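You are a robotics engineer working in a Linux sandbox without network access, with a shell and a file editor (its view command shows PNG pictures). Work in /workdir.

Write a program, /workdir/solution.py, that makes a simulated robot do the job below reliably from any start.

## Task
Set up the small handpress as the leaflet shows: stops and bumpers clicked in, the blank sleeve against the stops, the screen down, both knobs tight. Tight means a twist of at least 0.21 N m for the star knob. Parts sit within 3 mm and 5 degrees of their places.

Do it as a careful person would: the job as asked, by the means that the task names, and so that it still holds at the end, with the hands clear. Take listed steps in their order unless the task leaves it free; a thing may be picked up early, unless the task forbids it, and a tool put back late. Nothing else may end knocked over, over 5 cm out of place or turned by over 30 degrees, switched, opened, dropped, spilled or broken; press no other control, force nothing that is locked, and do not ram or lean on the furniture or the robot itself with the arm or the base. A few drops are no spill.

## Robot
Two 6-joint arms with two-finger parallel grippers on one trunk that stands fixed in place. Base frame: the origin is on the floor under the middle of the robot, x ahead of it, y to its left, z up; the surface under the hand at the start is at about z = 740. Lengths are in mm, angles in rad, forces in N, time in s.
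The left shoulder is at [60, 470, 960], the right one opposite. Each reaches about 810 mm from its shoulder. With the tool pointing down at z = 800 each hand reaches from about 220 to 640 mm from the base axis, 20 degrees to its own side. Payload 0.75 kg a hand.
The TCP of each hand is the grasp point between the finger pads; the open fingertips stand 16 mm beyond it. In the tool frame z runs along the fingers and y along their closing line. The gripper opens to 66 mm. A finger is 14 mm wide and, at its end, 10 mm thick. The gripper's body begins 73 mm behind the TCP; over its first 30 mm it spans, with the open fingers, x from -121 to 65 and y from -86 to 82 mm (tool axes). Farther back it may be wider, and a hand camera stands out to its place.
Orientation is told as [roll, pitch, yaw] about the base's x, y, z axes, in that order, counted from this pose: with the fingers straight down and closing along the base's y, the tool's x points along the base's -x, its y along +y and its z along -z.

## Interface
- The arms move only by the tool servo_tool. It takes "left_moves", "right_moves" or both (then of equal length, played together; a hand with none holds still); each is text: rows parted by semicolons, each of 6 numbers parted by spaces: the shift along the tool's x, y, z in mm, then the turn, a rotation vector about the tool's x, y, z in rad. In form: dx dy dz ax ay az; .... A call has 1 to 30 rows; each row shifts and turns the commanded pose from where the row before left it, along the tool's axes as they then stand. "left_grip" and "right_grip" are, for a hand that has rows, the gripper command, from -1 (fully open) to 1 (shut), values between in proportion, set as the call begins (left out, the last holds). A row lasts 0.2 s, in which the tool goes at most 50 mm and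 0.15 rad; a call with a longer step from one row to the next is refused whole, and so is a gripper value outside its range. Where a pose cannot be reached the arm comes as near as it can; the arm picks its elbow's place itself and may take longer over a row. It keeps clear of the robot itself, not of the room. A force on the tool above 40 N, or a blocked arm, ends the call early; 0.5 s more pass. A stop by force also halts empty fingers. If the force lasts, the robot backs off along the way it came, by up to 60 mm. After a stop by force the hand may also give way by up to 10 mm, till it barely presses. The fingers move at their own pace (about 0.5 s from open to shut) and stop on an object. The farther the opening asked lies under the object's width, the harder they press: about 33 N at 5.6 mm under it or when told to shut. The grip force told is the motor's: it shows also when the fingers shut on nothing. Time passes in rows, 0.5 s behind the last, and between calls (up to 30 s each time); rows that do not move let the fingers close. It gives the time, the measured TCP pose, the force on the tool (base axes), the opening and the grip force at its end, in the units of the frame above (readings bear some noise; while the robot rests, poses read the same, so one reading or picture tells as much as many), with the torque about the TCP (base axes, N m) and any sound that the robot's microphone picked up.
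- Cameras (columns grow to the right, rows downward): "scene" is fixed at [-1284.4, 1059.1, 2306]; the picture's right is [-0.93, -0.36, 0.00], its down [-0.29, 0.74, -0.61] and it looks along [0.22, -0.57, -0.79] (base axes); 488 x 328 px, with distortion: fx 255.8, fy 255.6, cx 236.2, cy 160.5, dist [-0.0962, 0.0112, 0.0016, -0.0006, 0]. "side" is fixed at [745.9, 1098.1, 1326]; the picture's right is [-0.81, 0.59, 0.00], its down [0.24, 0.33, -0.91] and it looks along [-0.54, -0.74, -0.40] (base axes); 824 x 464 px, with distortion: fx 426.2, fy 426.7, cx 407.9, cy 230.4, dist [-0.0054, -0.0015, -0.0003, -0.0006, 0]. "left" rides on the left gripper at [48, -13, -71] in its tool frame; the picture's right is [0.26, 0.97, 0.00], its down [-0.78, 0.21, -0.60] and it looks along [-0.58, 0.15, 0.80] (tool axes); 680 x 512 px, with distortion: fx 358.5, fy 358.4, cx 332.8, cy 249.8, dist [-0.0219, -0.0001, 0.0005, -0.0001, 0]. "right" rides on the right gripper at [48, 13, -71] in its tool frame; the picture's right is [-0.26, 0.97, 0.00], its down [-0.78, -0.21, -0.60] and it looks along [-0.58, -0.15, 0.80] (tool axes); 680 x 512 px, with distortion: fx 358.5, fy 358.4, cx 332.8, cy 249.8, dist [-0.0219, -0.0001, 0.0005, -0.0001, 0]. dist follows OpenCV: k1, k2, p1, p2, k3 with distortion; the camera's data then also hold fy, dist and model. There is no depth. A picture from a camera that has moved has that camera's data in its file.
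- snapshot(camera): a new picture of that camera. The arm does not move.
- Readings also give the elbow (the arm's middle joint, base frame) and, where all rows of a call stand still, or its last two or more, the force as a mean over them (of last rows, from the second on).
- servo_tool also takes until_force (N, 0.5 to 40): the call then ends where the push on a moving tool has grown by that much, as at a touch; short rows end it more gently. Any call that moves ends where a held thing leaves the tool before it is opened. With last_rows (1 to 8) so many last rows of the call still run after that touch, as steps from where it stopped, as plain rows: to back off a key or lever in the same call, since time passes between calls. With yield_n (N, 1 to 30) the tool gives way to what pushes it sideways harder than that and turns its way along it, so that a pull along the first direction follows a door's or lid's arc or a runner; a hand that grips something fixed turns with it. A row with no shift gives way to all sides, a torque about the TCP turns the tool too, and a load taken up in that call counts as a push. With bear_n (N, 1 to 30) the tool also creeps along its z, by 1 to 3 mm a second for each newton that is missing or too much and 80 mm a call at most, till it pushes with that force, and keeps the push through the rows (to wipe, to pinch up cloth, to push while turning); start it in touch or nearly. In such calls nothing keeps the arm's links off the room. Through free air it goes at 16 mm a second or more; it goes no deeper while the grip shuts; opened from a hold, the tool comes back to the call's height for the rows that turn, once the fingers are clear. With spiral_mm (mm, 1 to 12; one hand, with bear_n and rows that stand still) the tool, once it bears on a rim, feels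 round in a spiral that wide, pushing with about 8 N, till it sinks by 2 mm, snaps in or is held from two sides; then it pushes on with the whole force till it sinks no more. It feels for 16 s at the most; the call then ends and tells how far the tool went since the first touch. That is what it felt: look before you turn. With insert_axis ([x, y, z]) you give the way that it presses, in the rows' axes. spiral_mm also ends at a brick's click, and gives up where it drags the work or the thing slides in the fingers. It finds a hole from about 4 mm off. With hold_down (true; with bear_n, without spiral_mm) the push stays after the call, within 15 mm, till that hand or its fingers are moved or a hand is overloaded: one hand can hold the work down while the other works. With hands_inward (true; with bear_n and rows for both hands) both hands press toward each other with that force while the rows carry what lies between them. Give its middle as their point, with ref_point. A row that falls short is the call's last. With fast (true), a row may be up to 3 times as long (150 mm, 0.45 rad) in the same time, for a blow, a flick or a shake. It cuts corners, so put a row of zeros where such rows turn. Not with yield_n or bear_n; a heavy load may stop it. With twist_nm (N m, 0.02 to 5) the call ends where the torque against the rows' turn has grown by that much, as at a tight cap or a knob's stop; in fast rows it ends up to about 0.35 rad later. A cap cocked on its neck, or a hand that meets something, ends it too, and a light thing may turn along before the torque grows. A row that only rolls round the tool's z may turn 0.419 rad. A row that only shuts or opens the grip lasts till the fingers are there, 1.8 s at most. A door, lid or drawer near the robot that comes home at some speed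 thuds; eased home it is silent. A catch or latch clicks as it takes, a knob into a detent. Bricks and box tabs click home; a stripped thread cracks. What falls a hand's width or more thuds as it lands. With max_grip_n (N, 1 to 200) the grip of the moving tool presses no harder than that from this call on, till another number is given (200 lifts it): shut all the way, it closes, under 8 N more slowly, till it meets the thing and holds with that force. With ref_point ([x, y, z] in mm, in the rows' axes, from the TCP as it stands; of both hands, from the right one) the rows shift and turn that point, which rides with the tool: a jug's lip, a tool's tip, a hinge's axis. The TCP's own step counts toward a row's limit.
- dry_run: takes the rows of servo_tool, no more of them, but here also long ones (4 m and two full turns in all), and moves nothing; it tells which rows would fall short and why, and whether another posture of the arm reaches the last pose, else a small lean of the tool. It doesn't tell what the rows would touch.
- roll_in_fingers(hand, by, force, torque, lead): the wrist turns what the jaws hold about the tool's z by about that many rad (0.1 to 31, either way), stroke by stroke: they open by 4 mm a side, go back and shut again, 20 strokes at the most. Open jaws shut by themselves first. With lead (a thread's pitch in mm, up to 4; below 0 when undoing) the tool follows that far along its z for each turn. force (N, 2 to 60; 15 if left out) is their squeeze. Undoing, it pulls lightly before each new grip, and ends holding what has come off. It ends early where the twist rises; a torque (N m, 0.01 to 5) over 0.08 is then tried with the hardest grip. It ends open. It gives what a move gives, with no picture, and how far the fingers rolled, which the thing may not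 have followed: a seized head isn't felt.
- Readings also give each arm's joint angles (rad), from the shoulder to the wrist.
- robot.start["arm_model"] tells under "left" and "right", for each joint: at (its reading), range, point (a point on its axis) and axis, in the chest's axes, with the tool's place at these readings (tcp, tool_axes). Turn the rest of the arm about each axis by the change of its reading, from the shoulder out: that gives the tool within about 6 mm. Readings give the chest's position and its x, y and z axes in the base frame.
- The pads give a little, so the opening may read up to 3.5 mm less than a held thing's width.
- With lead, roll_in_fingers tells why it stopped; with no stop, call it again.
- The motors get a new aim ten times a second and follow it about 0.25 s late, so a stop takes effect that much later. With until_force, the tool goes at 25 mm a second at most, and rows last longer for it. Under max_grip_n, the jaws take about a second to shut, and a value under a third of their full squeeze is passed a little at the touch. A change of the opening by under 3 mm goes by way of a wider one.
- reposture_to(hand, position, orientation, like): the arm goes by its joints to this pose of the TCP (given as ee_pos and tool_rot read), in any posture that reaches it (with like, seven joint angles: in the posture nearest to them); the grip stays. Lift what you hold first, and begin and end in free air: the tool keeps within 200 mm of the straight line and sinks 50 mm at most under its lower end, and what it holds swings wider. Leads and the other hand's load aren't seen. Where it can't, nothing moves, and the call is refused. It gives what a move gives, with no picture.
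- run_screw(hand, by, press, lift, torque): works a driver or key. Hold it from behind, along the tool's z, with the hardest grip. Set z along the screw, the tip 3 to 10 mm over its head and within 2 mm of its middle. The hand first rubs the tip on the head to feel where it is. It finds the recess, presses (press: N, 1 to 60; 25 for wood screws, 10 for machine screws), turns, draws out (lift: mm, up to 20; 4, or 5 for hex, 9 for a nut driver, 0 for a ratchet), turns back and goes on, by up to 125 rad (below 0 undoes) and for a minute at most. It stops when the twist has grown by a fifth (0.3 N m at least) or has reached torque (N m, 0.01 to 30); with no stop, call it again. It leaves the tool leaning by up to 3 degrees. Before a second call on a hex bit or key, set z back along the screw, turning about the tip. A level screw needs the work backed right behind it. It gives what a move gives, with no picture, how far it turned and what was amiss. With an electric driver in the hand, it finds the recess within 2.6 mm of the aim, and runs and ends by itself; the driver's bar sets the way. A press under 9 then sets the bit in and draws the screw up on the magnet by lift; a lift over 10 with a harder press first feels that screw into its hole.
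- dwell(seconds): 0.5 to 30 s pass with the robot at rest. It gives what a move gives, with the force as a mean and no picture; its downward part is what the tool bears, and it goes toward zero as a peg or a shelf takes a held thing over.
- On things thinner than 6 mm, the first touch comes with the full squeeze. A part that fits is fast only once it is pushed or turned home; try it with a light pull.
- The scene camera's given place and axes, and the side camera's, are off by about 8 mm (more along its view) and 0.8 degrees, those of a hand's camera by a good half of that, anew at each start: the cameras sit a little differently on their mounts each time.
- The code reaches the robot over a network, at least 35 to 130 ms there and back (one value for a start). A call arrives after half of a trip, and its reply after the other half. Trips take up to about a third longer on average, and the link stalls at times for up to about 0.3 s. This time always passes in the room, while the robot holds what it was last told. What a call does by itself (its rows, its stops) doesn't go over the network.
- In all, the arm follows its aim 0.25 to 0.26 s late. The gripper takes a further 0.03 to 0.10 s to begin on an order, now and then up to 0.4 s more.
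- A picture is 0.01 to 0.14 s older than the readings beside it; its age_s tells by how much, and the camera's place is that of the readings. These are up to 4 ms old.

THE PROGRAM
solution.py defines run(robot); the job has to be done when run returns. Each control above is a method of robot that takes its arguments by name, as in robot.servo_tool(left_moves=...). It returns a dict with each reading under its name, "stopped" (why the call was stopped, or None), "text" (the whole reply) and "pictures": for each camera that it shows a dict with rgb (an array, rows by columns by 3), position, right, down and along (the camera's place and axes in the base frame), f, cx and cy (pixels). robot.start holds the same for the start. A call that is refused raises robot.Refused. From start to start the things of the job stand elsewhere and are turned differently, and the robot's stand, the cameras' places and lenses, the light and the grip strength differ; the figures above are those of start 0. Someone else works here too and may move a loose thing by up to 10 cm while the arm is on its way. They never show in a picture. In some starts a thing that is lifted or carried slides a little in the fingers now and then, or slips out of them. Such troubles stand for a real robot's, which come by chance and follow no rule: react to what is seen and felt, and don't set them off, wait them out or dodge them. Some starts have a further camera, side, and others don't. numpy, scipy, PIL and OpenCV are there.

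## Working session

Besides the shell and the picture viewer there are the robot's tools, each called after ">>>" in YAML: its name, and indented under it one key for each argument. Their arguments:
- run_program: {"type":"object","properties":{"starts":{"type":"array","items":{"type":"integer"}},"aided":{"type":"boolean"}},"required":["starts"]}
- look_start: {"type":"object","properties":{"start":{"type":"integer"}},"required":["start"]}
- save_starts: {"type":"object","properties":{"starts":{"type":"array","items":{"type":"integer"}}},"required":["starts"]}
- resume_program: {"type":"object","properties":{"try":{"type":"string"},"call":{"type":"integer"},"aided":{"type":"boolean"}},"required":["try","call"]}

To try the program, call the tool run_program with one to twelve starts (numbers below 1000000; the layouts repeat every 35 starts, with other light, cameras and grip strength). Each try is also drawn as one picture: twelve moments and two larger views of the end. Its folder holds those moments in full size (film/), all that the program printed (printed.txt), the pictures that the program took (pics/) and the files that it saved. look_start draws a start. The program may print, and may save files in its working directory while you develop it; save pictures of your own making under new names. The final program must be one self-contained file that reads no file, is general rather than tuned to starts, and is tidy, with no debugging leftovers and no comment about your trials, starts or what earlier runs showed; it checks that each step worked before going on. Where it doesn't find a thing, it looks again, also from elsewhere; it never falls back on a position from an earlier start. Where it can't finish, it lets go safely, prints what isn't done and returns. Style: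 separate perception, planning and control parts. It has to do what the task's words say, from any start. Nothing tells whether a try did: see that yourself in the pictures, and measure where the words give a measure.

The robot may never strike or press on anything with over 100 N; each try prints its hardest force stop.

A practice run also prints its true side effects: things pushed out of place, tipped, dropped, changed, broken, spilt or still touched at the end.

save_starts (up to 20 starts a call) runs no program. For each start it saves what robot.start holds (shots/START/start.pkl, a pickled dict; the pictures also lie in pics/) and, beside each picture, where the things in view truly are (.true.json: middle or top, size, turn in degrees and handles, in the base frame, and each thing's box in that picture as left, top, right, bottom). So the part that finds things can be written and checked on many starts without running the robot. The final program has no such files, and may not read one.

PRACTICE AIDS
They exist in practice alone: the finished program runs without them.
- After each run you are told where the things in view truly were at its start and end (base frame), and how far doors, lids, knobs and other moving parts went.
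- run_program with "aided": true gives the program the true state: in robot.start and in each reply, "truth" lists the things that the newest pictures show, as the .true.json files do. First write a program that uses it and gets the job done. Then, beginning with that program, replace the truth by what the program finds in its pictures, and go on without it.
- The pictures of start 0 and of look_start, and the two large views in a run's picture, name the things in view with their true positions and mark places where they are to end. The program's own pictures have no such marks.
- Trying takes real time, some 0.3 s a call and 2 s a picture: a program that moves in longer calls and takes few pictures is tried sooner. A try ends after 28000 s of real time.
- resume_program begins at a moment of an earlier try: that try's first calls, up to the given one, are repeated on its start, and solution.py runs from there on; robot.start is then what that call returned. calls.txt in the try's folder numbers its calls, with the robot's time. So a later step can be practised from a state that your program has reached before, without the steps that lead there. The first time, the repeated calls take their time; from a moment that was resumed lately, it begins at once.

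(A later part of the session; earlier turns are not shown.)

```bash
cd /workdir; cat src/54_hands.py src/60_job.py
```

```text
# ----------------------------------------------------------------------------
# Control: taking things and letting them go
# ----------------------------------------------------------------------------

class Hands:
    """Takes, carries and leaves things, guided by the hands' cameras."""

    def __init__(self, rig, mover, scene):
        self.rig, self.mover, self.scene = rig, mover, scene

    def reach_for(self, thing, hold):
        """Bring the open fingers round a thing, looking at it on the way. Returns their grasp on it."""
        arm, mover, grasp = hold.arm, self.mover, hold.grasp.on_twin(inverse(thing.pose) @ hold.pose)
        mover.park(self.rig.other(arm))
        mover.travel(arm, mover.hover(arm, hold.tool, 75, hold.opening), hold.opening, rest=1)
        views, before, least = [self.rig.look(arm)], thing.pose, 0.2 if thing.fresh else 0.65 * thing.kind.sure
        score = first = self.scene.refit_resting(thing, views)
        if score > 0.7 * least:
            mover.line(arm, arm.eye.tool(mover.above(arm, thing.pose @ grasp.tool, 25)), 20, rest=1)
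            views.append(self.rig.look(arm))
            self.scene.refit_resting(thing, views)
            score = confirmation(thing.shape, thing.pose, views[1:], self.scene.others(thing))
        log("  reach", thing.kind.name, arm.name, "tilt %.0f" % (grasp.tilt / DEG), hold.opening, twist_between(before, thing.pose) * [1, 1, 1, 57, 57, 57], "%.2f %.2f" % (first, score))
        if score < least or gap(before, thing.pose) > 8 + 6 * thing.fresh:
            thing.pose = before
            raise Failure(f"the {thing.kind.name} is not where it was")
        thing.fresh = False
        T = thing.pose @ grasp.tool
        low = mover.ground(thing).headroom(carry(T, finger_points(hold.opening)))
        T = shifted(T, np.clip(0.6 - low, 0, 1.5) * Z)
        mover.line(arm, shifted(T, 10 * Z))
        self.rig.settle(arm, shifted(T, 10 * Z), tolerance=1.5, tries=2)
        mover.line(arm, T, 6)
        self.rig.settle(arm, T, tolerance=1.0, tries=3)
        return grasp

    def close_on(self, arm, thing, grasp):
        """Shut the fingers on a thing, which they centre and square between them."""
        opening = arm.opening
        self.mover.grip(arm, 0, thing.kind.squeeze)
        if not -5 - 8 * grasp.rough < arm.opening - grasp.width < 2.5 + 5 * grasp.rough:
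            log("  missed", arm.opening, grasp.width)
            arm.shunned.append(arm.q)
            self.mover.grip(arm, opening)
            raise Failure(f"the fingers missed the {thing.kind.name}")
        G = inverse(arm.tool) @ thing.pose
        G = shifted(G, -Y * carry(G, carry(grasp.tool, FINGERTIP))[1])
        if not grasp.rough:
            G = turned(G, np.cross(G[:3, :3] @ grasp.tool[:3, 1], Y), FINGERTIP)
        arm.held, arm.grasp, arm.style, arm.source = thing, G, grasp, None

    def pick(self, thing, hold):
        arm = hold.arm
        self.close_on(arm, thing, self.reach_for(thing, hold))
        arm.source = thing.pose
        self.mover.rise(arm, 30, 8, rest=1)
        self.inspect(arm, self.rig.look(arm))

    def put_back(self, arm):
        """Put the held thing down, so as to begin anew with it."""
        mover = self.mover
        T = plan_set_aside(arm, self.scene.bed.pose, mover.ground(arm.held))
        log("  put back", T[:3, 3])
        mover.park(self.rig.other(arm))
        mover.travel(arm, arm.eye.tool(mover.above(arm, T, 25)))
        mover.line(arm, shifted(T, 8 * Z))
        self.rig.settle(arm, shifted(T, 8 * Z), tolerance=1.5, tries=2)
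        mover.line(arm, T, 4)
        self.release(arm, arm.opening + 10)

    def inspect(self, arm, view):
        """Find in the hand's own picture how it holds its thing."""
        G, score = fit_in_hand(arm.held.kind, arm.grasp, view, arm.style.rough)
        log("  inhand", twist_between(arm.grasp, G) * [1, 1, 1, 57, 57, 57], "%.2f" % score, "open", arm.opening)
        if score > 0.2:
            arm.grasp, arm.held.pose = G, arm.tool @ G

    def release(self, arm, opening, height=35):
        arm.held = None
        self.mover.grip(arm, opening)
        self.mover.rise(arm, height)

    def withdraw(self, arm):
        """Draw the open fingers straight back, and park the hand."""
        self.mover.line(arm, arm.tool @ pose(-25 * Z), 6)
        self.mover.line(arm, arm.tool @ pose(-85 * Z), 30)
        self.mover.park(arm)

    def clear(self, arm):
        """Bring a hand out of whatever it has got into, and park it. It keeps only what comes along freely."""
        mover = self.mover
        self.rig.sync(arm)
        with contextlib.suppress(Failure):
            if arm.held:
                mover.grip(arm, 0, arm.held.kind.squeeze)
        if not arm.held and arm.squeeze > 4 and arm.opening > 4:
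            mover.grip(arm, arm.opening + 12)
        if arm.tool[2, 3] < self.scene.table + 125:
            try:
                mover.rise(arm, 25, 6)
            except Failure:
                arm.held = None
                mover.grip(arm, arm.opening + 8)
                mover.run(arm, [arm.q - SHOULDER * angle for angle in (0.02, 0.05, 0.09)])
        mover.park(arm)

    def set_down(self, hold):
        """Put the held thing down on a stage."""
        arm, mover = hold.arm, self.mover
        thing, local = arm.held, inverse(self.scene.bed.pose) @ hold.pose
        mover.travel(arm, shifted(hold.pose, 25 * Z) @ inverse(arm.grasp), rest=1)
        self.aim(arm)
        goal = self.scene.bed.pose @ local
        T, point = goal @ inverse(arm.grasp), arm.grasp[:3, 3]
        mover.line(arm, mover.swung(arm, T, point, 8))
        self.rig.settle(arm, mover.swung(arm, T, point, 6), point, tolerance=1.0, tries=3)
        mover.lower(arm, point, thing.place[2] - goal[2, 3], 1.5, wiggle=0)
        log("  set", twist_between(goal, thing.pose) * [1, 1, 1, 57, 57, 57])
        self.release(arm, hold.opening)
        thing.pose = level(*thing.place[:2], goal[2, 3], yaw_of(thing.pose))

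    def aim(self, arm, wary=True):
        """Find the held thing and the bed in one picture, so that the errors of the camera's pose cancel."""
        view = self.rig.look(arm)
        self.inspect(arm, view)
        if not self.scene.refit_bed([view]) and wary and not self.scene.bed.fresh:
            raise Failure("the bed is not where it was")
        return view

    def meet(self, giver, hold, twin):
        """Bring the other hand's open fingers round the thing that a hand holds out, looking at it on the way."""
        thing, taker, mover, views = giver.held, hold.arm, self.mover, []

        def goal(back):
            return thing.pose @ twin @ hold.grasp.tool @ pose(-back * Z)

        mover.travel(taker, goal(110), min(hold.grasp.width + 20, FULL_OPENING))
        for back in (60, 22):
            mover.line(taker, goal(back), 20, rest=1)
            views.append(self.rig.look(taker))
            before = thing.pose
            score = self.scene.refit(thing, views, (3, 3, 3, 0.04, 0.04, 0.04))
            giver.grasp = inverse(giver.tool) @ thing.pose
            log("  meet", twist_between(before, thing.pose) * [1, 1, 1, 57, 57, 57], "%.2f" % score)
        mover.line(taker, goal(8), 6)
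        self.rig.settle(taker, goal(8), tolerance=1.2, tries=3)
        mover.line(taker, goal(0), 4)
        self.rig.settle(taker, goal(0), tolerance=0.8, tries=3)

    def hand_over(self, giver, hold):
        """Pass the held thing to the other hand."""
        thing, taker = giver.held, hold.arm
        meeting, twin = plan_meeting(giver, taker, thing.kind, hold.grasp)
        self.mover.travel(giver, meeting @ inverse(giver.grasp), rest=1)
        self.inspect(giver, self.rig.look(giver))
        try:
            self.meet(giver, hold, twin)
            self.close_on(taker, thing, hold.grasp.on_twin(twin))
        except Failure:
            self.withdraw(taker)
            raise
        giver.held = None
        self.mover.grip(giver, giver.opening + 8)
        self.withdraw(giver)
        self.inspect(taker, self.rig.look(taker))

    def push(self, thing):
        """Push a thing that cannot be grasped to a freer place."""
        mover = self.mover
        arm, T, shift = plan_push(self.rig.arms, thing, mover.ground(thing))
        log("  push", thing.kind.name, shift)
        mover.park(self.rig.other(arm))
        mover.travel(arm, arm.eye.tool(mover.above(arm, T, 30)), 0)
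        self.rig.settle(arm, arm.eye.tool(mover.above(arm, T, 22)), tolerance=1.5, tries=3)
        mover.line(arm, T, 6)
        self.rig.settle(arm, T, tolerance=1.2, tries=2)
        mover.line(arm, shifted(T, shift), 3)
        mover.line(arm, shifted(T, shift - 4 * unit(shift)))
        mover.rise(arm, 30)
        thing.pose = shifted(thing.pose, shift - 3 * unit(shift))

    def touch(self, thing, spot, force):
        """Press on a spot of a thing with the shut fingertips. Returns the arm, and how high over the spot they stay."""
        mover = self.mover
        arm, T = plan_touch(self.rig.arms, spot, mover.ground(thing))
        mover.park(self.rig.other(arm))
        mover.travel(arm, mover.swung(arm, T, FINGERTIP, 22), 0)
        mover.line(arm, mover.swung(arm, T, FINGERTIP, 8))
        self.rig.settle(arm, mover.swung(arm, T, FINGERTIP, 6), tolerance=1.2, tries=3)
        mover.lower(arm, FINGERTIP, arm.tool[2, 3] - T[2, 3], force, wiggle=0)
        return arm, arm.tool[2, 3] - T[2, 3]


# ----------------------------------------------------------------------------
# The job
# ----------------------------------------------------------------------------

class Job:
    """Goes through the leaflet's steps, and makes up for what goes wrong."""

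    ROUNDS = 12     # of acting and checking, for one step
    PULLS = 6       # at the bed, in all

    def __init__(self, robot):
        self.rig, self.scene = Rig(robot), Scene()
        self.mover = Mover(self.rig, self.scene)
        self.scout = Scout(self.rig, self.mover, self.scene)
        self.hands = Hands(self.rig, self.mover, self.scene)
        self.fitter = Fitter(self.rig, self.mover, self.scene, self.scout, self.hands)
        self.part = None    # the thing that the present step is about
        self.done = self.pulls = 0

    @property
    def holder(self):
        return next((arm for arm in self.rig.arms if arm.held), None)

    def pull_bed(self):
        """Draw the bed nearer by its recess, where it lies too far away and there is room."""
        bed, mover = self.scene.bed, self.mover
        while self.pulls < self.PULLS:
            way = plan_pull(self.rig.arms, bed, mover.ground(*filter(bed.carries, self.scene.things)))
            arm, T = plan_hook(self.rig.arms, bed.pose, mover.ground()) if way >= 8 else (None, None)
            if arm is None:
                return
            self.pulls += 1
            local = inverse(bed.pose) @ T
            mover.park(self.rig.other(arm))
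            mover.travel(arm, shifted(T, 50 * Z), FULL_OPENING, rest=1)
            if not (self.scene.refit_bed([self.rig.look(arm)]) or bed.fresh):
                raise Failure("the bed is not where it was")
            T = bed.pose @ local
            mover.line(arm, mover.swung(arm, T, FINGERTIP, 22), opening=0, rest=2)
            self.rig.settle(arm, mover.swung(arm, T, FINGERTIP, 12), tolerance=1.5, tries=3)
            mover.lower(arm, FINGERTIP, arm.tool[2, 3] - T[2, 3], 1.0, wiggle=0)
            log("  hook", twist_between(T, arm.tool)[:3])
            came = np.zeros(3)
            if arm.tool[2, 3] < T[2, 3] + 3:
                came = mover.drag(arm, -(way + HOOK_GAP - 1) * X)
            else:
                arm.shunned.append(arm.q)
            mover.line(arm, shifted(arm.tool, 3 * X))
            mover.rise(arm, 30)
            self.scout.locate(bed, [shifted(bed.pose, share * min(came[0] + HOOK_GAP, 0) * X) for share in (1, 0.75, 0.5, 0)])
            log("pulled", way, came, bed.place - bed.home)

    def slide_tray(self, tray, shift):
        """Draw the tray along by one of its blocks, with all that lies on it."""
        hold = Access(self.rig.arms, grasps_for(TRAY), [tray.pose], self.mover.ground(tray)).cheapest()
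        if hold is None:
            raise Failure("the tray cannot be grasped")
        self.hands.reach_for(tray, hold)
        self.mover.grip(hold.arm, 0)
        came = self.mover.drag(hold.arm, shift)
        self.scene.put(tray, shifted(tray.pose, came))
        self.hands.release(hold.arm, hold.opening)
        self.scout.locate(tray, [tray.pose, shifted(tray.pose, -came * [1, 1, 0])])
        log("tray", shift, came, tray.place - tray.home)

    def make_room(self, thing):
        """Do something about a thing that cannot be grasped where it is taken to lie."""
        if thing.fresh:
            shifts = [(tray, shift) for tray in self.scene.all(TRAY) if (
                shift := plan_tray_shift(self.rig.arms, thing, tray, self.scene.things, self.scene.table)) is not None]
            if shifts:
                self.slide_tray(*shifts[0])
            else:
                self.hands.push(thing)
        self.scout.locate(thing, [thing.pose])

    def choose(self, kind, seat, detour):
        """The first leg of the way to a seat, for the part at hand or else for the easiest thing of a kind."""
        things = [self.part] if self.part else self.scene.loose(kind)
        legs = [plan_leg(self.rig.arms, thing, self.scene.bed.pose, seat, self.mover.ground(thing), detour)
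                for thing in things]
        self.part, leg = min(zip(things, legs), key=lambda pair: pair[1].cost)
        return leg

    def fetch(self, kind, seat):
        """Get a thing into a hand so that it can be fitted to a seat. Returns the hold for that."""
        detour = 2.0
        for _ in range(14):
            leg, holder = self.choose(kind, seat, detour), self.holder
            log("leg", kind.name, self.part.place, "%.1f" % leg.cost, "held" if holder else "", "staged" * leg.staged, "t %.0f" % self.rig.reply["t"])
            if not np.isfinite(leg.cost) and holder:
                self.hands.put_back(holder)
                self.scout.locate(self.part, [self.part.pose])
            elif not np.isfinite(leg.cost):
                self.make_room(self.part)
            elif holder is None:
                self.hands.pick(self.part, leg.take)
            elif leg.leave.arm is not holder:
                self.hands.hand_over(holder, leg.leave)
            elif leg.staged:
                self.hands.set_down(leg.leave)
                detour += 3
            else:
                return leg.leave
        raise Failure(f"the {kind.name} cannot be grasped so that it fits")

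    def recover(self, setbacks):
        """Get the hands clear and find out how things stand. After every second setback, begin anew with the part."""
        for arm in sorted(self.rig.arms, key=lambda arm: bool(arm.held)):
            self.hands.clear(arm)
        self.scout.locate(self.scene.bed, [self.scene.bed.pose])
        if self.holder and setbacks % 2 == 0:
            self.hands.put_back(self.holder)
        if self.part and not self.holder:
            self.scout.locate(self.part, [self.part.pose])

    def step(self, kind, seat):
        """Fit a thing of a kind to a seat, and see that it sits."""
        self.part, self.scene.bed.fresh = None, False
        setbacks, trouble = 0, None
        for _ in range(self.ROUNDS):
            try:
                if trouble:
                    self.recover(setbacks)
                    trouble = None
                if self.part and not self.holder and self.fitter.finish(self.part, seat):
                    return self.scene.settle(self.part, seat)
                if self.scene.loose(SCREEN) and not self.holder:
                    self.pull_bed()
                self.fitter.place(self.fetch(kind, seat))
            except TROUBLES as failure:
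                log("SETBACK", repr(failure), "t %.0f" % self.rig.reply["t"], self.rig.robot.n, "" if isinstance(failure, Failure) else traceback.format_exc())
                setbacks, trouble = setbacks + 1, failure
        raise Failure(trouble or f"the {kind.name} does not come to sit")

    def stand_down(self):
        """Put down what a hand still holds, and take both hands clear."""
        for arm in self.rig.arms:
            with contextlib.suppress(*TROUBLES):
                if arm.held:
                    self.hands.clear(arm)
                if arm.held:
                    self.hands.put_back(arm)
            with contextlib.suppress(*TROUBLES):
                self.hands.clear(arm)

    def run(self):
        try:
            if self.scene.bed is None:
                self.scout.explore()
            for kind, seat in LEAFLET[self.done:]:
                log_step(self)
                self.step(kind, seat)
                self.done += 1
        except TROUBLES as failure:
            print(f"Stopped: {failure}. Not fitted:", ", ".join(kind.name for kind, _ in LEAFLET[self.done:]))
        else:
            print("The press is set up.")
        self.stand_down()


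def run(robot):
    Job(robot).run()
```

```bash
cd /workdir; cat src/56_fitting.py
```

```text
# ----------------------------------------------------------------------------
# Control: fitting each part to the press
# ----------------------------------------------------------------------------

class Fitter:
    """Fits each part to its seat: places it there from the hand, and then brings it all the way home."""

    # How far a part may be from its seat without being taken up again: sideways, in height, tilt and turn (degrees).
    LIMITS = {PLATEN: (2.2, 6, 3, 2), STOP: (2.5, 7, 15, 1), BUMPER: (2.5, 7, 15, 1), SLEEVE: (14, 2.5, 2, 6),
              SCREEN: (2.6, 13, 5, 2), JAW: (2.2, 2.5, 4.5, 4.5), KNOB: (3.5, 10, 12, 1), SQUEEGEE: (2.8, 2.8, 4.8, 4.8)}
    PRESS_SPOTS = {PLATEN: np.array([[-95, 0, 9], [95, 0, 9]]), SCREEN: np.array([[138, 0, 20], [-149, 0, 20]])}

    def __init__(self, rig, mover, scene, scout, hands):
        self.rig, self.mover, self.scene, self.scout, self.hands = rig, mover, scene, scout, hands

    def place(self, hold):
        ways = {PLATEN: self.platen, STOP: self.peg, BUMPER: self.peg, SLEEVE: self.sleeve, SCREEN: self.screen,
                JAW: self.jaw, KNOB: self.knob, SQUEEGEE: self.squeegee}
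        thing, local = hold.arm.held, inverse(self.scene.bed.pose) @ hold.pose
        ways[thing.kind](hold.arm, hold, local)
        self.scout.locate(thing, [thing.pose, self.scene.bed.pose @ local])

    def is_in(self, thing, seat):
        miss = self.scene.miss(thing, seat)
        log("  miss", thing.kind.name, miss * [1, 1, 1, 57, 57, 57])
        sizes = np.linalg.norm(miss[:2]), abs(miss[2]), np.linalg.norm(miss[3:5]) / DEG, abs(miss[5]) / DEG
        return np.all(np.less(sizes, self.LIMITS[thing.kind]))

    def finish(self, thing, seat):
        """Returns False if the part has to be taken up again."""
        ways = {PLATEN: self.press_home, STOP: self.click, BUMPER: self.click, SLEEVE: self.slide,
                SCREEN: self.press_home, KNOB: self.run_down}
        return self.is_in(thing, seat) and (thing.kind not in ways or ways[thing.kind](thing, seat))

    def tool_for(self, arm, local, height=0.0):
        """The tool's pose that brings the held thing a height over a pose in the bed's frame."""
        return self.scene.bed.pose @ shifted(local, height * Z) @ inverse(arm.grasp)

    def approach(self, arm, local, height, wary=True):
        self.mover.park(self.rig.other(arm))
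        self.mover.travel(arm, arm.eye.tool(self.mover.above(arm, self.tool_for(arm, local), height)), rest=1)
        view = self.hands.aim(arm, wary)
        if arm.style.has_slid(arm.grasp):
            raise Failure(f"the {arm.held.kind.name} has slid in the fingers")
        return view

    def watch(self, arm, spot):
        """Let the other hand's camera find the held thing and the bed, where the thing blocks its own hand's view."""
        scene, thing, other = self.scene, arm.held, self.rig.other(arm)
        views = [view for swing, elevation in ((20, 50), (-20, 33))
                 if (view := self.scout.observe(other, carry(scene.bed.pose, spot), 230, elevation, swing))]
        if not views:
            return
        if not (scene.refit_bed(views) or scene.bed.fresh):
            raise Failure("the bed is not where it was")
        for view in views:
            scene.anchor(view)
        score = scene.refit(thing, views, (2, 2, 2, 0.03, 0.03, 0.02), (8, 6, 4, 2, 2))
        log("   watched", len(views), twist_between(arm.tool @ arm.grasp, thing.pose) * [1, 1, 1, 57, 57, 57], "%.2f" % score)
        if score > 0.35:
            arm.grasp = inverse(arm.tool) @ thing.pose
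        thing.pose = arm.tool @ arm.grasp

    def insert(self, arm, local, height, tip, depth, force, capture, test=None):
        """Feel for the way in with a point of the held thing, which first touches a height over its seat."""
        T, point = self.tool_for(arm, local, height), carry(arm.grasp, tip)
        sight = unit(carry(T, point) - (arm.tool @ arm.eye.mount)[:3, 3])
        self.mover.line(arm, self.mover.swung(arm, T, point, 6))
        if not self.mover.seek(arm, T, point, sight, depth, force, capture, 7, test):
            raise Failure(f"the {arm.held.kind.name} does not go in")

    def sink(self, arm, local, height, force):
        """Lower the held thing straight to a height over its seat. Returns how high over the seat it stays."""
        point, goal = arm.grasp[:3, 3], (self.scene.bed.pose @ local)[2, 3]
        start, way = arm.tool, max(arm.held.place[2] - goal - height, 0.0)
        poses = [shifted(start, -drop * Z) for drop in np.linspace(0, way, int(way / 4) + 2)[1:]]
        self.mover.bear(arm, poses, -0.3 * force * Z, point)
        for _ in range(3):
            left = arm.held.place[2] - goal - height
            if left < 0.7 or self.mover.lower(arm, point, min(left, 3.0), force) < 0.3:
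                break
        return arm.held.place[2] - goal

    def platen(self, arm, hold, local):
        """Dip one corner into the recess, lead it into the recess's corner, and lay the platen down from there."""
        mover, thing = self.mover, arm.held
        self.approach(arm, local, 32)
        bed = self.scene.bed.pose
        end = -np.sign(bed[0, 0])
        side = np.sign((arm.chain.shoulder - thing.place) @ bed[:3, 1])
        corner = local[:3, 3] + (126 * end, 25 * side, 0)

        def lying(pitch, roll, off_end, off_side, height):
            T = turned(local, (-side * roll * DEG, end * pitch * DEG, 0), corner)
            return self.tool_for(arm, shifted(T, (-end * off_end, -side * off_side, 0)), height)

        def lead(a, b, count, force):
            """Returns how far the platen then is from its seat, toward the end wall."""
            poses = [lying(*values) for values in np.linspace(a, b, count + 1)[1:]]
            mover.bear(arm, poses, bed[:3, :3] @ (np.array(force) * (end, side, -1)), FINGERTIP)
            log("   lead", b, twist_between(bed @ local, thing.pose) * [1, 1, 1, 57, 57, 57], arm.force)
            return (carry(inverse(bed), thing.place) - local[:3, 3])[0] * end

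        mover.line(arm, lying(2.5, 8, 12, 6, 15), 8)
        self.rig.settle(arm, lying(2.5, 8, 12, 6, 13), tolerance=1.2, lever=120, tries=3)
        lead((2.5, 8, 12, 6, 13), (2.5, 8, 12, 6, 2), 4, (0, 0, 1))
        past = max(lead((2.5, 8, 12, 6, 2), (2, 8, -4, 5, 3), 5, (3, 0, 1.5)), 0.0)
        if past > 6.5:
            raise Failure("the platen misses the end of the recess")
        lead((2, 8, -2 - past, 5, 3), (0, 8, -1 - past, 4, 4), 3, (2.5, 0, 2.5))
        lead((0, 8, -1 - past, 4, 4), (0, 8, -1 - past, -2, 4), 3, (1.5, 3, 2.5))
        lead((0, 8, -1 - past, -2, 4), (0, 0, -1 - past, -1, 2), 5, (1, 2, 2))
        lead((0, 0, -1 - past, -1, 2), (0, 0, -past, 0, 0), 2, (0, 0, 5))
        mover.lower(arm, FINGERTIP, 0, 7)
        left = thing.place[2] - (bed @ local)[2, 3]
        log("   platen left", left, twist_between(bed @ local, thing.pose) * [1, 1, 1, 57, 57, 57])
        if left > 5.5:
            raise Failure("the platen does not go into the recess")
        self.hands.release(arm, hold.opening)

    def press_home(self, thing, seat):
        """Press a part down with the fingertips where it stands proud."""
        spots = self.PRESS_SPOTS[thing.kind]
        for force in (8, 14, 0):
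            proud = carry(thing.pose, spots)[:, 2] - carry(self.scene.bed.pose @ seat, spots)[:, 2]
            log("   proud", proud)
            if proud.max() < 1.5 or not force:
                return proud.max() < 2.5
            arm, _ = self.hands.touch(thing, carry(thing.pose, spots[proud.argmax()]), force)
            self.mover.rise(arm, 25)
            self.scout.locate(thing, [thing.pose, shifted(thing.pose, -proud.mean() * Z)])

    def peg(self, arm, hold, local):
        self.approach(arm, local, 30)
        self.rig.sounds.clear()
        self.insert(arm, local, STEM, -STEM * Z, 3.0, 2.5, 1.2)
        self.sink(arm, local, 1.0, 2.0)
        self.hands.release(arm, hold.opening, 25)

    def click(self, thing, seat):
        """Press a peg's head till it clicks, or till it is felt to be down."""
        top = carry(self.scene.bed.pose @ seat, thing.shape.corners()[:, 2].max() * Z)
        for force in (12, 18):
            if not self.rig.heard("snap"):
                arm, left = self.hands.touch(thing, top, force)
                log("   press", force, left, self.rig.sounds)
                self.mover.rise(arm, 25)
        if self.rig.heard("snap"):
            return True
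        self.scout.locate(thing, [thing.pose])
        return self.is_in(thing, seat) and left < 0

    def sleeve(self, arm, hold, local):
        """Lay the sleeve down just short of the stops."""
        mover, local = self.mover, shifted(local, (4.0, -3.0, 0))
        self.approach(arm, local, 30)
        T = self.tool_for(arm, local)
        T = shifted(T, -mover.ground(arm.held).headroom(carry(T, finger_points(arm.opening))) * Z)
        mover.line(arm, mover.swung(arm, T, FINGERTIP, 8))
        self.rig.settle(arm, mover.swung(arm, T, FINGERTIP, 6), tolerance=1.2, lever=120, tries=3)
        mover.lower(arm, FINGERTIP, arm.tool[2, 3] - T[2, 3], 0.5, wiggle=0)
        self.hands.release(arm, hold.opening)

    def slide(self, thing, seat):
        """Slide the sleeve against the stops under the fingertips."""
        for attempt in range(5):
            miss, bed = self.scene.miss(thing, seat), self.scene.bed.pose
            if np.abs(miss[:2]).max() + 60 * abs(miss[5]) < 1.2 + 0.15 * attempt:
                return True
            arm, _ = self.hands.touch(thing, thing.place + 3 * Z, 3)
            start, way = arm.tool, bed[:3, :3] @ np.r_[(-2.5, 2.5) - miss[:2], 0]
            self.mover.bear(arm, [shifted(start, share * way) for share in (0.3, 0.6, 1, 1)], 2.5 * unit(way) - 3 * Z,
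                            FINGERTIP)
            log("   slid", (arm.tool[:3, 3] - start[:3, 3]) @ bed[:3, :3])
            self.mover.rise(arm, 25)
            self.scout.locate(thing, [thing.pose, shifted(thing.pose, -bed[:3, :3] @ miss[:3])])
            if not self.is_in(thing, seat):
                break
        return False

    def screen(self, arm, hold, local):
        """Thread the screen's two holes on the studs, circling while it comes down, and lay it on the bumpers."""
        mover, thing, height, holes = self.mover, arm.held, STUD_TOP - local[2, 3], np.array([144.0, 0, 0])
        self.approach(arm, local, height + 19, wary=False)
        mover.line(arm, self.tool_for(arm, local, height + 10), rest=1)
        self.watch(arm, (130, 25, 40))
        for attempt in range(4):
            T, point = self.tool_for(arm, local, height), carry(arm.grasp, holes)
            mover.line(arm, mover.swung(arm, T, point, 6))
            self.rig.settle(arm, mover.swung(arm, T, point, 4), point, tolerance=0.7, height=0.5)
            mover.lower(arm, point, carry(arm.tool, point)[2] - carry(T, point)[2] + 2, 0.0, wiggle=0)
            log("   screen at", carry(arm.tool, point) - carry(T, point))
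            turns = np.arange(1, 29) / 28
            spiral = np.c_[(1 + 2 * turns[:, None]) * circle(1, count=8)[np.arange(28) % 8], -2 - 6 * turns]
            mover.bear(arm, [shifted(T, shift) for shift in (*spiral, -8 * Z)], 0 * Z, point)
            log("   screen at", carry(arm.tool, point) - carry(T, point))
            self.hands.inspect(arm, self.rig.look(arm))
            self.watch(arm, (130, 25, 40))
            off = carry(inverse(self.scene.bed.pose) @ thing.pose, holes) - carry(local, holes)
            log("   holes", off)
            if off[2] < height - 4 and np.linalg.norm(off[:2]) < 2.5:
                break
            mover.rise(arm, 14, 5)
        else:
            raise Failure("the screen does not go on the studs")
        self.sink(arm, local, 3.0, 1.5)
        self.rig.settle(arm, self.tool_for(arm, local, 3.0), tolerance=1.2, tries=2)
        left = self.sink(arm, local, 0.0, 2.0)
        log("   screen left", left, twist_between(self.scene.bed.pose @ local, thing.pose) * [1, 1, 1, 57, 57, 57])
        if left > 10:
            raise Failure("the screen sticks on the studs")
        self.hands.release(arm, hold.opening)

    def jaw(self, arm, hold, local):
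        height = STUD_TOP - local[2, 3]
        self.approach(arm, local, height + 17)
        self.insert(arm, local, height, 0 * Z, 4.0, 4.0, 1.0)
        left = self.sink(arm, local, 0.5, 2.0)
        log("   jaw left", left, twist_between(self.scene.bed.pose @ local, arm.held.pose) * [1, 1, 1, 57, 57, 57])
        if left > 4:
            raise Failure("the jaw does not come down on the screen")
        self.hands.release(arm, hold.opening)

    def squeegee(self, arm, hold, local):
        self.approach(arm, local, 37, wary=False)
        self.mover.line(arm, self.tool_for(arm, local, 28), rest=1)
        self.watch(arm, (*SLOT, 25))
        self.insert(arm, local, 18, 0 * Z, 6.0, 1.5, 1.0)
        left = self.sink(arm, local, 0.0, 2.0)
        log("   squeegee left", left)
        if left > 8:
            raise Failure("the squeegee does not go down the slot")
        self.hands.release(arm, hold.opening)

    def knob(self, arm, hold, local):
        """Set the knob on its stud and turn it till the thread holds it."""
        height, point = STUD_TOP + 1 - local[2, 3], arm.grasp[:3, 3]
        stud, score = self.scene.find_stud(hold.pose, [self.approach(arm, local, height + 12, wary=False)])
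        if score < 0.3 and not self.scene.bed.fresh:
            raise Failure("the stud is not where it was")
        local = pose(carry(inverse(self.scene.bed.pose), stud), local[:3, :3])

        def turn(angle, force):
            start = arm.tool
            self.mover.bear(arm, [turned(start, -part * Z, carry(start, point))
                                  for part in np.linspace(0, angle, int(angle / 0.09) + 2)[1:]], -force * Z, point)

        def catches():
            start = arm.tool
            turn(0.5, 2.5)
            if self.mover.is_tied(arm, point):
                return True
            self.mover.line(arm, shifted(start, 6 * Z))
            return False

        self.insert(arm, local, height, 0 * Z, 3.0, 2.5, 1.2, catches)
        turn(hold.arc - 0.5, 0.5)
        self.hands.release(arm, hold.opening)

    def run_down(self, thing, seat):
        """Turn a knob clockwise, stroke by stroke, till the full grip meets a firm stop twice."""
        mover, rig = self.mover, self.rig
        lowest = (self.scene.bed.pose @ seat)[2, 3]
        thing.pose = level(*thing.place, yaw_of(thing.pose))
        seats = KNOB.twins(level(*thing.place[:2], lowest), 72)
        hold = Access(rig.arms, grasps_for(KNOB), seats, mover.ground(thing)).for_turning(2.4).cheapest()
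        if hold is None:
            raise Failure("no hand can turn the knob")
        arm, grasp, first = hold.arm, hold.grasp.tool, yaw_of(hold.pose)
        hold.pose = level(*thing.place, first)
        self.hands.reach_for(thing, hold)
        centre = thing.place.copy()
        log("   strokes", hold.grasp.tilt / DEG, hold.arc / DEG)

        def at(angle):
            return level(*centre, first - angle) @ grasp

        def now():
            return wrap(first - yaw_of(arm.tool @ inverse(grasp)) - 1.0) + 1.0

        def arc(end, step):
            return [mover.joints(arm, at(a)) for a in np.linspace(now(), end, int(abs(end - now()) / step) + 2)[1:]]

        def follow_pads():
            across = unit(arm.tool[:3, 1] * [1, 1, 0])
            centre[:] += 0.5 * across * (((arm.tool @ inverse(grasp))[:3, 3] - centre) @ across)

        def stroke(begin, end, opening, step, twist):
            mover.run(arm, arc(begin, 0.135), rest=1)
            mover.grip(arm, opening)
            if abs(arm.opening - 30.5) > 3:
                mover.grip(arm, 44)
                raise Failure("the knob is not on its stud")
            follow_pads()
            stopped = rig.send({arm: arm.aims(arc(end, step))}, twist_nm=twist)
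            follow_pads()
            turn = now() - begin
            mover.grip(arm, 44)
            centre[2] = max(centre[2] - turn / (2 * np.pi), lowest)
            log("   stroke %.0f" % (turn / DEG), centre, stopped or "")
            return "torque" in (stopped or "")

        begin = max(hold.arc / 2 - 0.5, 0.0)
        for _ in range(int(9 * 2 * np.pi / hold.arc)):
            if stroke(0.0, hold.arc, 28, 0.135, 0.12) and all(
                    stroke(begin, min(begin + 1.0, hold.arc), 0, 0.02, 0.4) for _ in range(2)):
                mover.rise(arm, 35)
                self.scout.locate(thing, [level(*centre), self.scene.bed.pose @ seat])
                if self.is_in(thing, seat) and self.scene.miss(thing, seat)[2] < 2.5:
                    return True
                break
        raise Failure("the knob does not get tight")
```

```bash
cd /workdir; cat build.sh exp/harness.py exp/a.py exp/lab.py exp/jy.py sb.sh; ls runs | tail -20; ls runs/053_start86 | grep -v '^o' | head -40
```

```text
#!/bin/bash
cd /workdir
if [ -z "$1" ]; then cat src/*.py > solution.py; else cat src/*.py exp/harness.py exp/lab.py > solution.py; echo "CK=$(python3 -c "import sys;print(repr(sys.argv[1:]))" "${@:2}")" >> solution.py; cat $1 >> solution.py; fi
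python3 -m py_compile solution.py && rm -rf __pycache__
import pickle, sys, types, time, traceback
np.set_printoptions(precision=2,suppress=True,linewidth=200)
class _P(pickle.Pickler):
    def persistent_id(s,o):
        if isinstance(o,_Proxy): return 'robot'
        if isinstance(o,type) and globals().get(o.__name__) is o and o.__module__==Failure.__module__: return 'g:'+o.__name__
        if isinstance(o,Kind): return 'g:'+[k for k,v in globals().items() if v is o and k.isupper()][0]
    def reducer_override(s,o):
        if type(o).__module__==Failure.__module__ and not isinstance(o,(type,types.FunctionType,BaseException,tuple)):
            return (object.__new__,(type(o),),o.__dict__)
        return NotImplemented
class _U(pickle.Unpickler):
    robot=None
    def persistent_load(s,k): return s.robot if k=='robot' else globals()[k[2:]]
def dump(o,f):
    with open(f,'wb') as h: _P(h).dump(o)
def undump(f,robot=None):
    with open(f,'rb') as h: u=_U(h); u.robot=robot; return u.load()
class _Proxy:
    def __init__(s,robot): s._r=robot; s.n=0; s.start=robot.start; s.Refused=robot.Refused; s.truth={}; s.t=0; s.note(robot.start)
    def note(s,r):
        s.t=r.get('t',s.t)
        if r.get('truth'):
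            s.last=r['truth']
            for t in r['truth']: s.truth[(t['name'],tuple(t['centre']))]=t
    def __getattr__(s,k):
        def f(**a):
            s.n+=1; r=getattr(s._r,k)(**a); s.note(r); return r
        return f
_LOG=[None]
def log(*a):
    if _LOG[0] is None: _LOG[0]=open('log.txt','w')
    print(*a,file=_LOG[0],flush=True)
SURVEY = [(0.68, 0.3, 1.39, 0.41, 1.45, 0.61), (0.68, 0.35, 1.57, 0.39, 0.89, 1.43),
          (-0.05, 0.51, 1.22, 0.62, 1.43, 1.24), (-0.33, 0.66, 0.98, 0.58, 1.94, 0.81),
          (0.14, 0.52, 1.08, 0.33, 1.93, 0.36), (-0.38, 0.34, 1.42, 0.09, 1.87, -0.72),
          (0.22, 0.11, 1.76, -0.51, 1.48, -1.45), (0.8, 0.25, 1.65, -0.63, 0.85, -1.57),
          (0.68, 0.6, 0.99, -0.58, 1.71, -0.51), (0.35, -0.1, 1.95, -0.3, 1.35, 0.2)]
def survey(rig):
    views=[]
    for q in np.array(SURVEY):
        rig.follow({arm: rig.sweep(arm, q) for arm in rig.arms}, rest=2)
        views += [rig.look(arm) for arm in rig.arms]
    return views
def truth_pose(t):
    c=np.array(t['centre']); R=rot(Z*t.get('yaw',0)*DEG); n=t['name']
    if n=='press bed': return BED,level(c[0],c[1],770,(t['yaw']+90)*DEG)
    if n=='glass platen': return PLATEN,level(c[0],c[1],c[2]-4.2,(t['yaw']+90)*DEG)
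    if n=='sleeve screen': return SCREEN,level(c[0],c[1],c[2]-10,(t['yaw']+90)*DEG)
    if n=='screen board': return BOARD,level(c[0],c[1],748,(t['yaw']+90)*DEG)
    if n=='blank sleeve': return SLEEVE,level(c[0],c[1],c[2]-1.2,t['yaw']*DEG)
    if n=='small squeegee': return SQUEEGEE,level(c[0],c[1],c[2]-36.3,t['yaw']*DEG)
    if n=='star knob': return KNOB,level(c[0],c[1],c[2]-11.2,t['yaw']*DEG)
    if n=='clamp jaw': return JAW,pose(c,R@rot(Z*90*DEG)@rot(-Y*t['tilt']*DEG))@pose((-3.2,0,0))
    if n in('register stop','screen bumper'): return (STOP if n[0]=='r' else BUMPER),pose(c,R@rot(X*t['tilt']*DEG))@pose((0,0,1.9 if n[0]=='r' else 1))
    return None,None

def truth_things(truth):
    out=[]
    for t in truth:
        k,T=truth_pose(t)
        if t['name']=='fittings board': k,T=TRAY,level(*t['centre'][:2],748,(t['yaw']+90)*DEG)
        if k is not None and not any(o.kind is k and gap(o.pose,T)<10 for o in out): out.append(Thing(k,T))
    return out
_TR=[None]
def _traced(send):
    def f(rig,aims,*a,**k):
        q0={arm:arm.q for arm in aims}; r=send(rig,aims,*a,**k)
        if _TR[0] is None: _TR[0]=open('trace.txt','w')
        for arm in aims:
            g=lambda v:' '.join('%6.1f'%x for x in v*1e3)
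            print(getattr(rig.robot,'n',0),arm.name[0],'%2d'%len(aims[arm]),'q',' '.join('%5.2f'%x for x in arm.q),'| dq',g(arm.q-q0[arm]),'| lag',g(np.array(aims[arm][-1])-arm.q),'| sag',g(arm.sag),'| play',g(arm.play),'|',[l for l in rig.reply['text'].split('\n') if not l.startswith(('right_','chest','left_','t:','left joints','right joints'))],file=_TR[0],flush=True)
        return r
    return f
Rig.send=_traced(Rig.send)
def run(robot):
    import resource
    J=resume(robot) if CK else Job(_Proxy(robot)); _J[0]=J
    try: J.run()
    except Exception: log(traceback.format_exc()); raise
    log('END',J.done,'t',J.rig.reply['t'],'peak MB',resource.getrusage(resource.RUSAGE_SELF).ru_maxrss/1e3,'cpu',time.process_time())
def ck(J,name): dump(J,name+'.pkl'); log('CHECKPOINT',name,J.rig.robot.n,J.rig.robot.t)
def resume(robot):
    robot=_Proxy(robot); J=undump(CK[0],robot); robot.n=int(CK[1]); _J[0]=J; return J
def true(J,name): return [(t['centre'],t.get('yaw'),t.get('tilt')) for t in J.rig.robot.__dict__.get('last',[]) if name in t['name']]
def log_step(J): ck(J,"s%d"%J.done)
def overlay(scene,v,name):
    im=cv2.resize(v.rgb[:,:,::-1],None,fx=1.5,fy=1.5,interpolation=cv2.INTER_CUBIC)
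    for t in scene.things:
        if np.linalg.norm(t.place-v.origin)<450:
            e=Edges(v,t.shape,t.pose,scene.others(t))
            if len(e.index):
                for p,w in zip(e.pixels*1.5+.25,e.support()): cv2.circle(im,(int(round(p[0]*16)),int(round(p[1]*16))),14,(0,255,0) if w>.4 else (255,0,255),-1,cv2.LINE_AA,4)
    cv2.imwrite(name,im[::-1,::-1])
_N=[0]
def _drawn(refit):
    def f(s,thing,views,*a,**k):
        r=refit(s,thing,views,*a,**k)
        if len(views)<3: _N[0]+=1; overlay(s,views[-1],'o%03d_%s.jpg'%(_N[0],thing.kind.name))
        return r
    return f
Scene.refit=_drawn(Scene.refit)

def _numbered(look):
    def f(rig,arm):
        v=look(rig,arm); v.name='%03d_%s'%(getattr(rig.robot,'n',0),arm.name)
        import os; os.makedirs('st',exist_ok=True); w=copy.copy(v); w.rgb=None
        if _J[0] is not None: dump((w,_J[0].scene,[(a.held,a.grasp,a.style) for a in rig.arms]),'st/%s.pkl'%v.name)
        return v
    return f
_J=[None]
Rig.look=_numbered(Rig.look)
def state(run,name):
    v,scene,held=undump('/workdir/runs/%s/st/%s.pkl'%(run,name)); import glob,os
    key=lambda f:int(os.path.basename(f).split('_')[0])
    a=sorted(glob.glob('/workdir/runs/%s/st/*.pkl'%run),key=key); b=[f for f in sorted(glob.glob('/workdir/runs/%s/pics/*.png'%run),key=key) if key(f)>0 and f.endswith(('left.png','right.png'))]
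    k=[os.path.basename(f)[:-4] for f in a].index(name)
    v.rgb=cv2.imread(b[k-len(a)])[:,:,::-1].copy()
    return v,scene,held
def _drawn2(f0):
    def f(s,thing,views,*a,**k):
        r=f0(s,thing,views,*a,**k); _N[0]+=1; overlay(s,views[0],'o%03d_find_%s.jpg'%(_N[0],thing.kind.name)); return r
    return f
Scene.recognise=_drawn2(Scene.recognise); Scene.seek=_drawn2(Scene.seek)
exec(open('/workdir/exp/dev.py').read())
import os,re
log=lambda *a:None
for run in sys.argv[1:]:
    L=open('/workdir/runs/%s/log.txt'%run).read(); cp={m[0]:int(m[1]) for m in re.findall(r'CHECKPOINT (s\d+) (\d+)',L)}
    print(run,{k:v for k,v in cp.items() if int(k[1:])>8})
    for f in sorted(glob.glob('/workdir/runs/%s/st/*.pkl'%run),key=lambda f:int(os.path.basename(f).split('_')[0])):
        nm=os.path.basename(f)[:-4]
        if int(nm.split('_')[0])<=cp['s10']: continue
        v,S,h=state(run,nm); S.refit_bed([v]); out=''
        for t in sorted(S.all(JAW),key=lambda t:-t.seat[1,3]):
            fits=[fit_shape(t.shape,t.pose@level(0,0,0,a*DEG),[v],(2,2,.5,.01,.01,.1),S.others(t),(5,3,2,2)) for a in (-4,0,4)]
            (sc,n),T=max(((agreement(t.shape,T,[v],S.others(t)),T) for T in fits),key=lambda p:p[0][0]); t.pose=T
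            out+=' | %5.1f (%.2f %d)'%(S.miss(t,t.seat)[5]/DEG,sc,n) if sc>.45 and n>30 else ' |'+' '*16
        if out.strip(' |'): print(nm,out)
# setbacks, pushes and step times of runs
for d in runs/$1_start*; do echo "== $d: $(grep '^END' $d/log.txt | cut -c1-60)"; awk '/^CHECKPOINT/{s=$2} /SETBACK|put back|  push|^tray|^pulled|Error/{print s, $0}' $d/log.txt | sed 's/  */ /g; s/Failure(//; s/\[ /[/g; s/ \]/]/g' | awk '{k=$1 $2 $3 $4 $5 $6; if(k!=p) print; else n++; p=k} END{if(n) print "  (+" n " repeats)"}' | cut -c1-${W:-150}; done
052_start22
052_start24
052_start25
052_start26
052_start27
052_start28
052_start30
052_start31
052_start32
052_start33
052_start34
053_start70
053_start71
053_start77
053_start81
053_start82
053_start86
053_start88
053_start93
053_start99
calls.txt
film
film.png
log.txt
pics
printed.txt
s0.pkl
s1.pkl
s10.pkl
s11.pkl
s12.pkl
s2.pkl
s3.pkl
s4.pkl
s5.pkl
s6.pkl
s7.pkl
s8.pkl
s9.pkl
solution.py
st
trace.txt
```

```bash
cd /workdir; grep -n -A400 "STEP 10\|step 10" runs/053_start86/log.txt | cut -c1-170 | head -150
```

```text
(no output)
```

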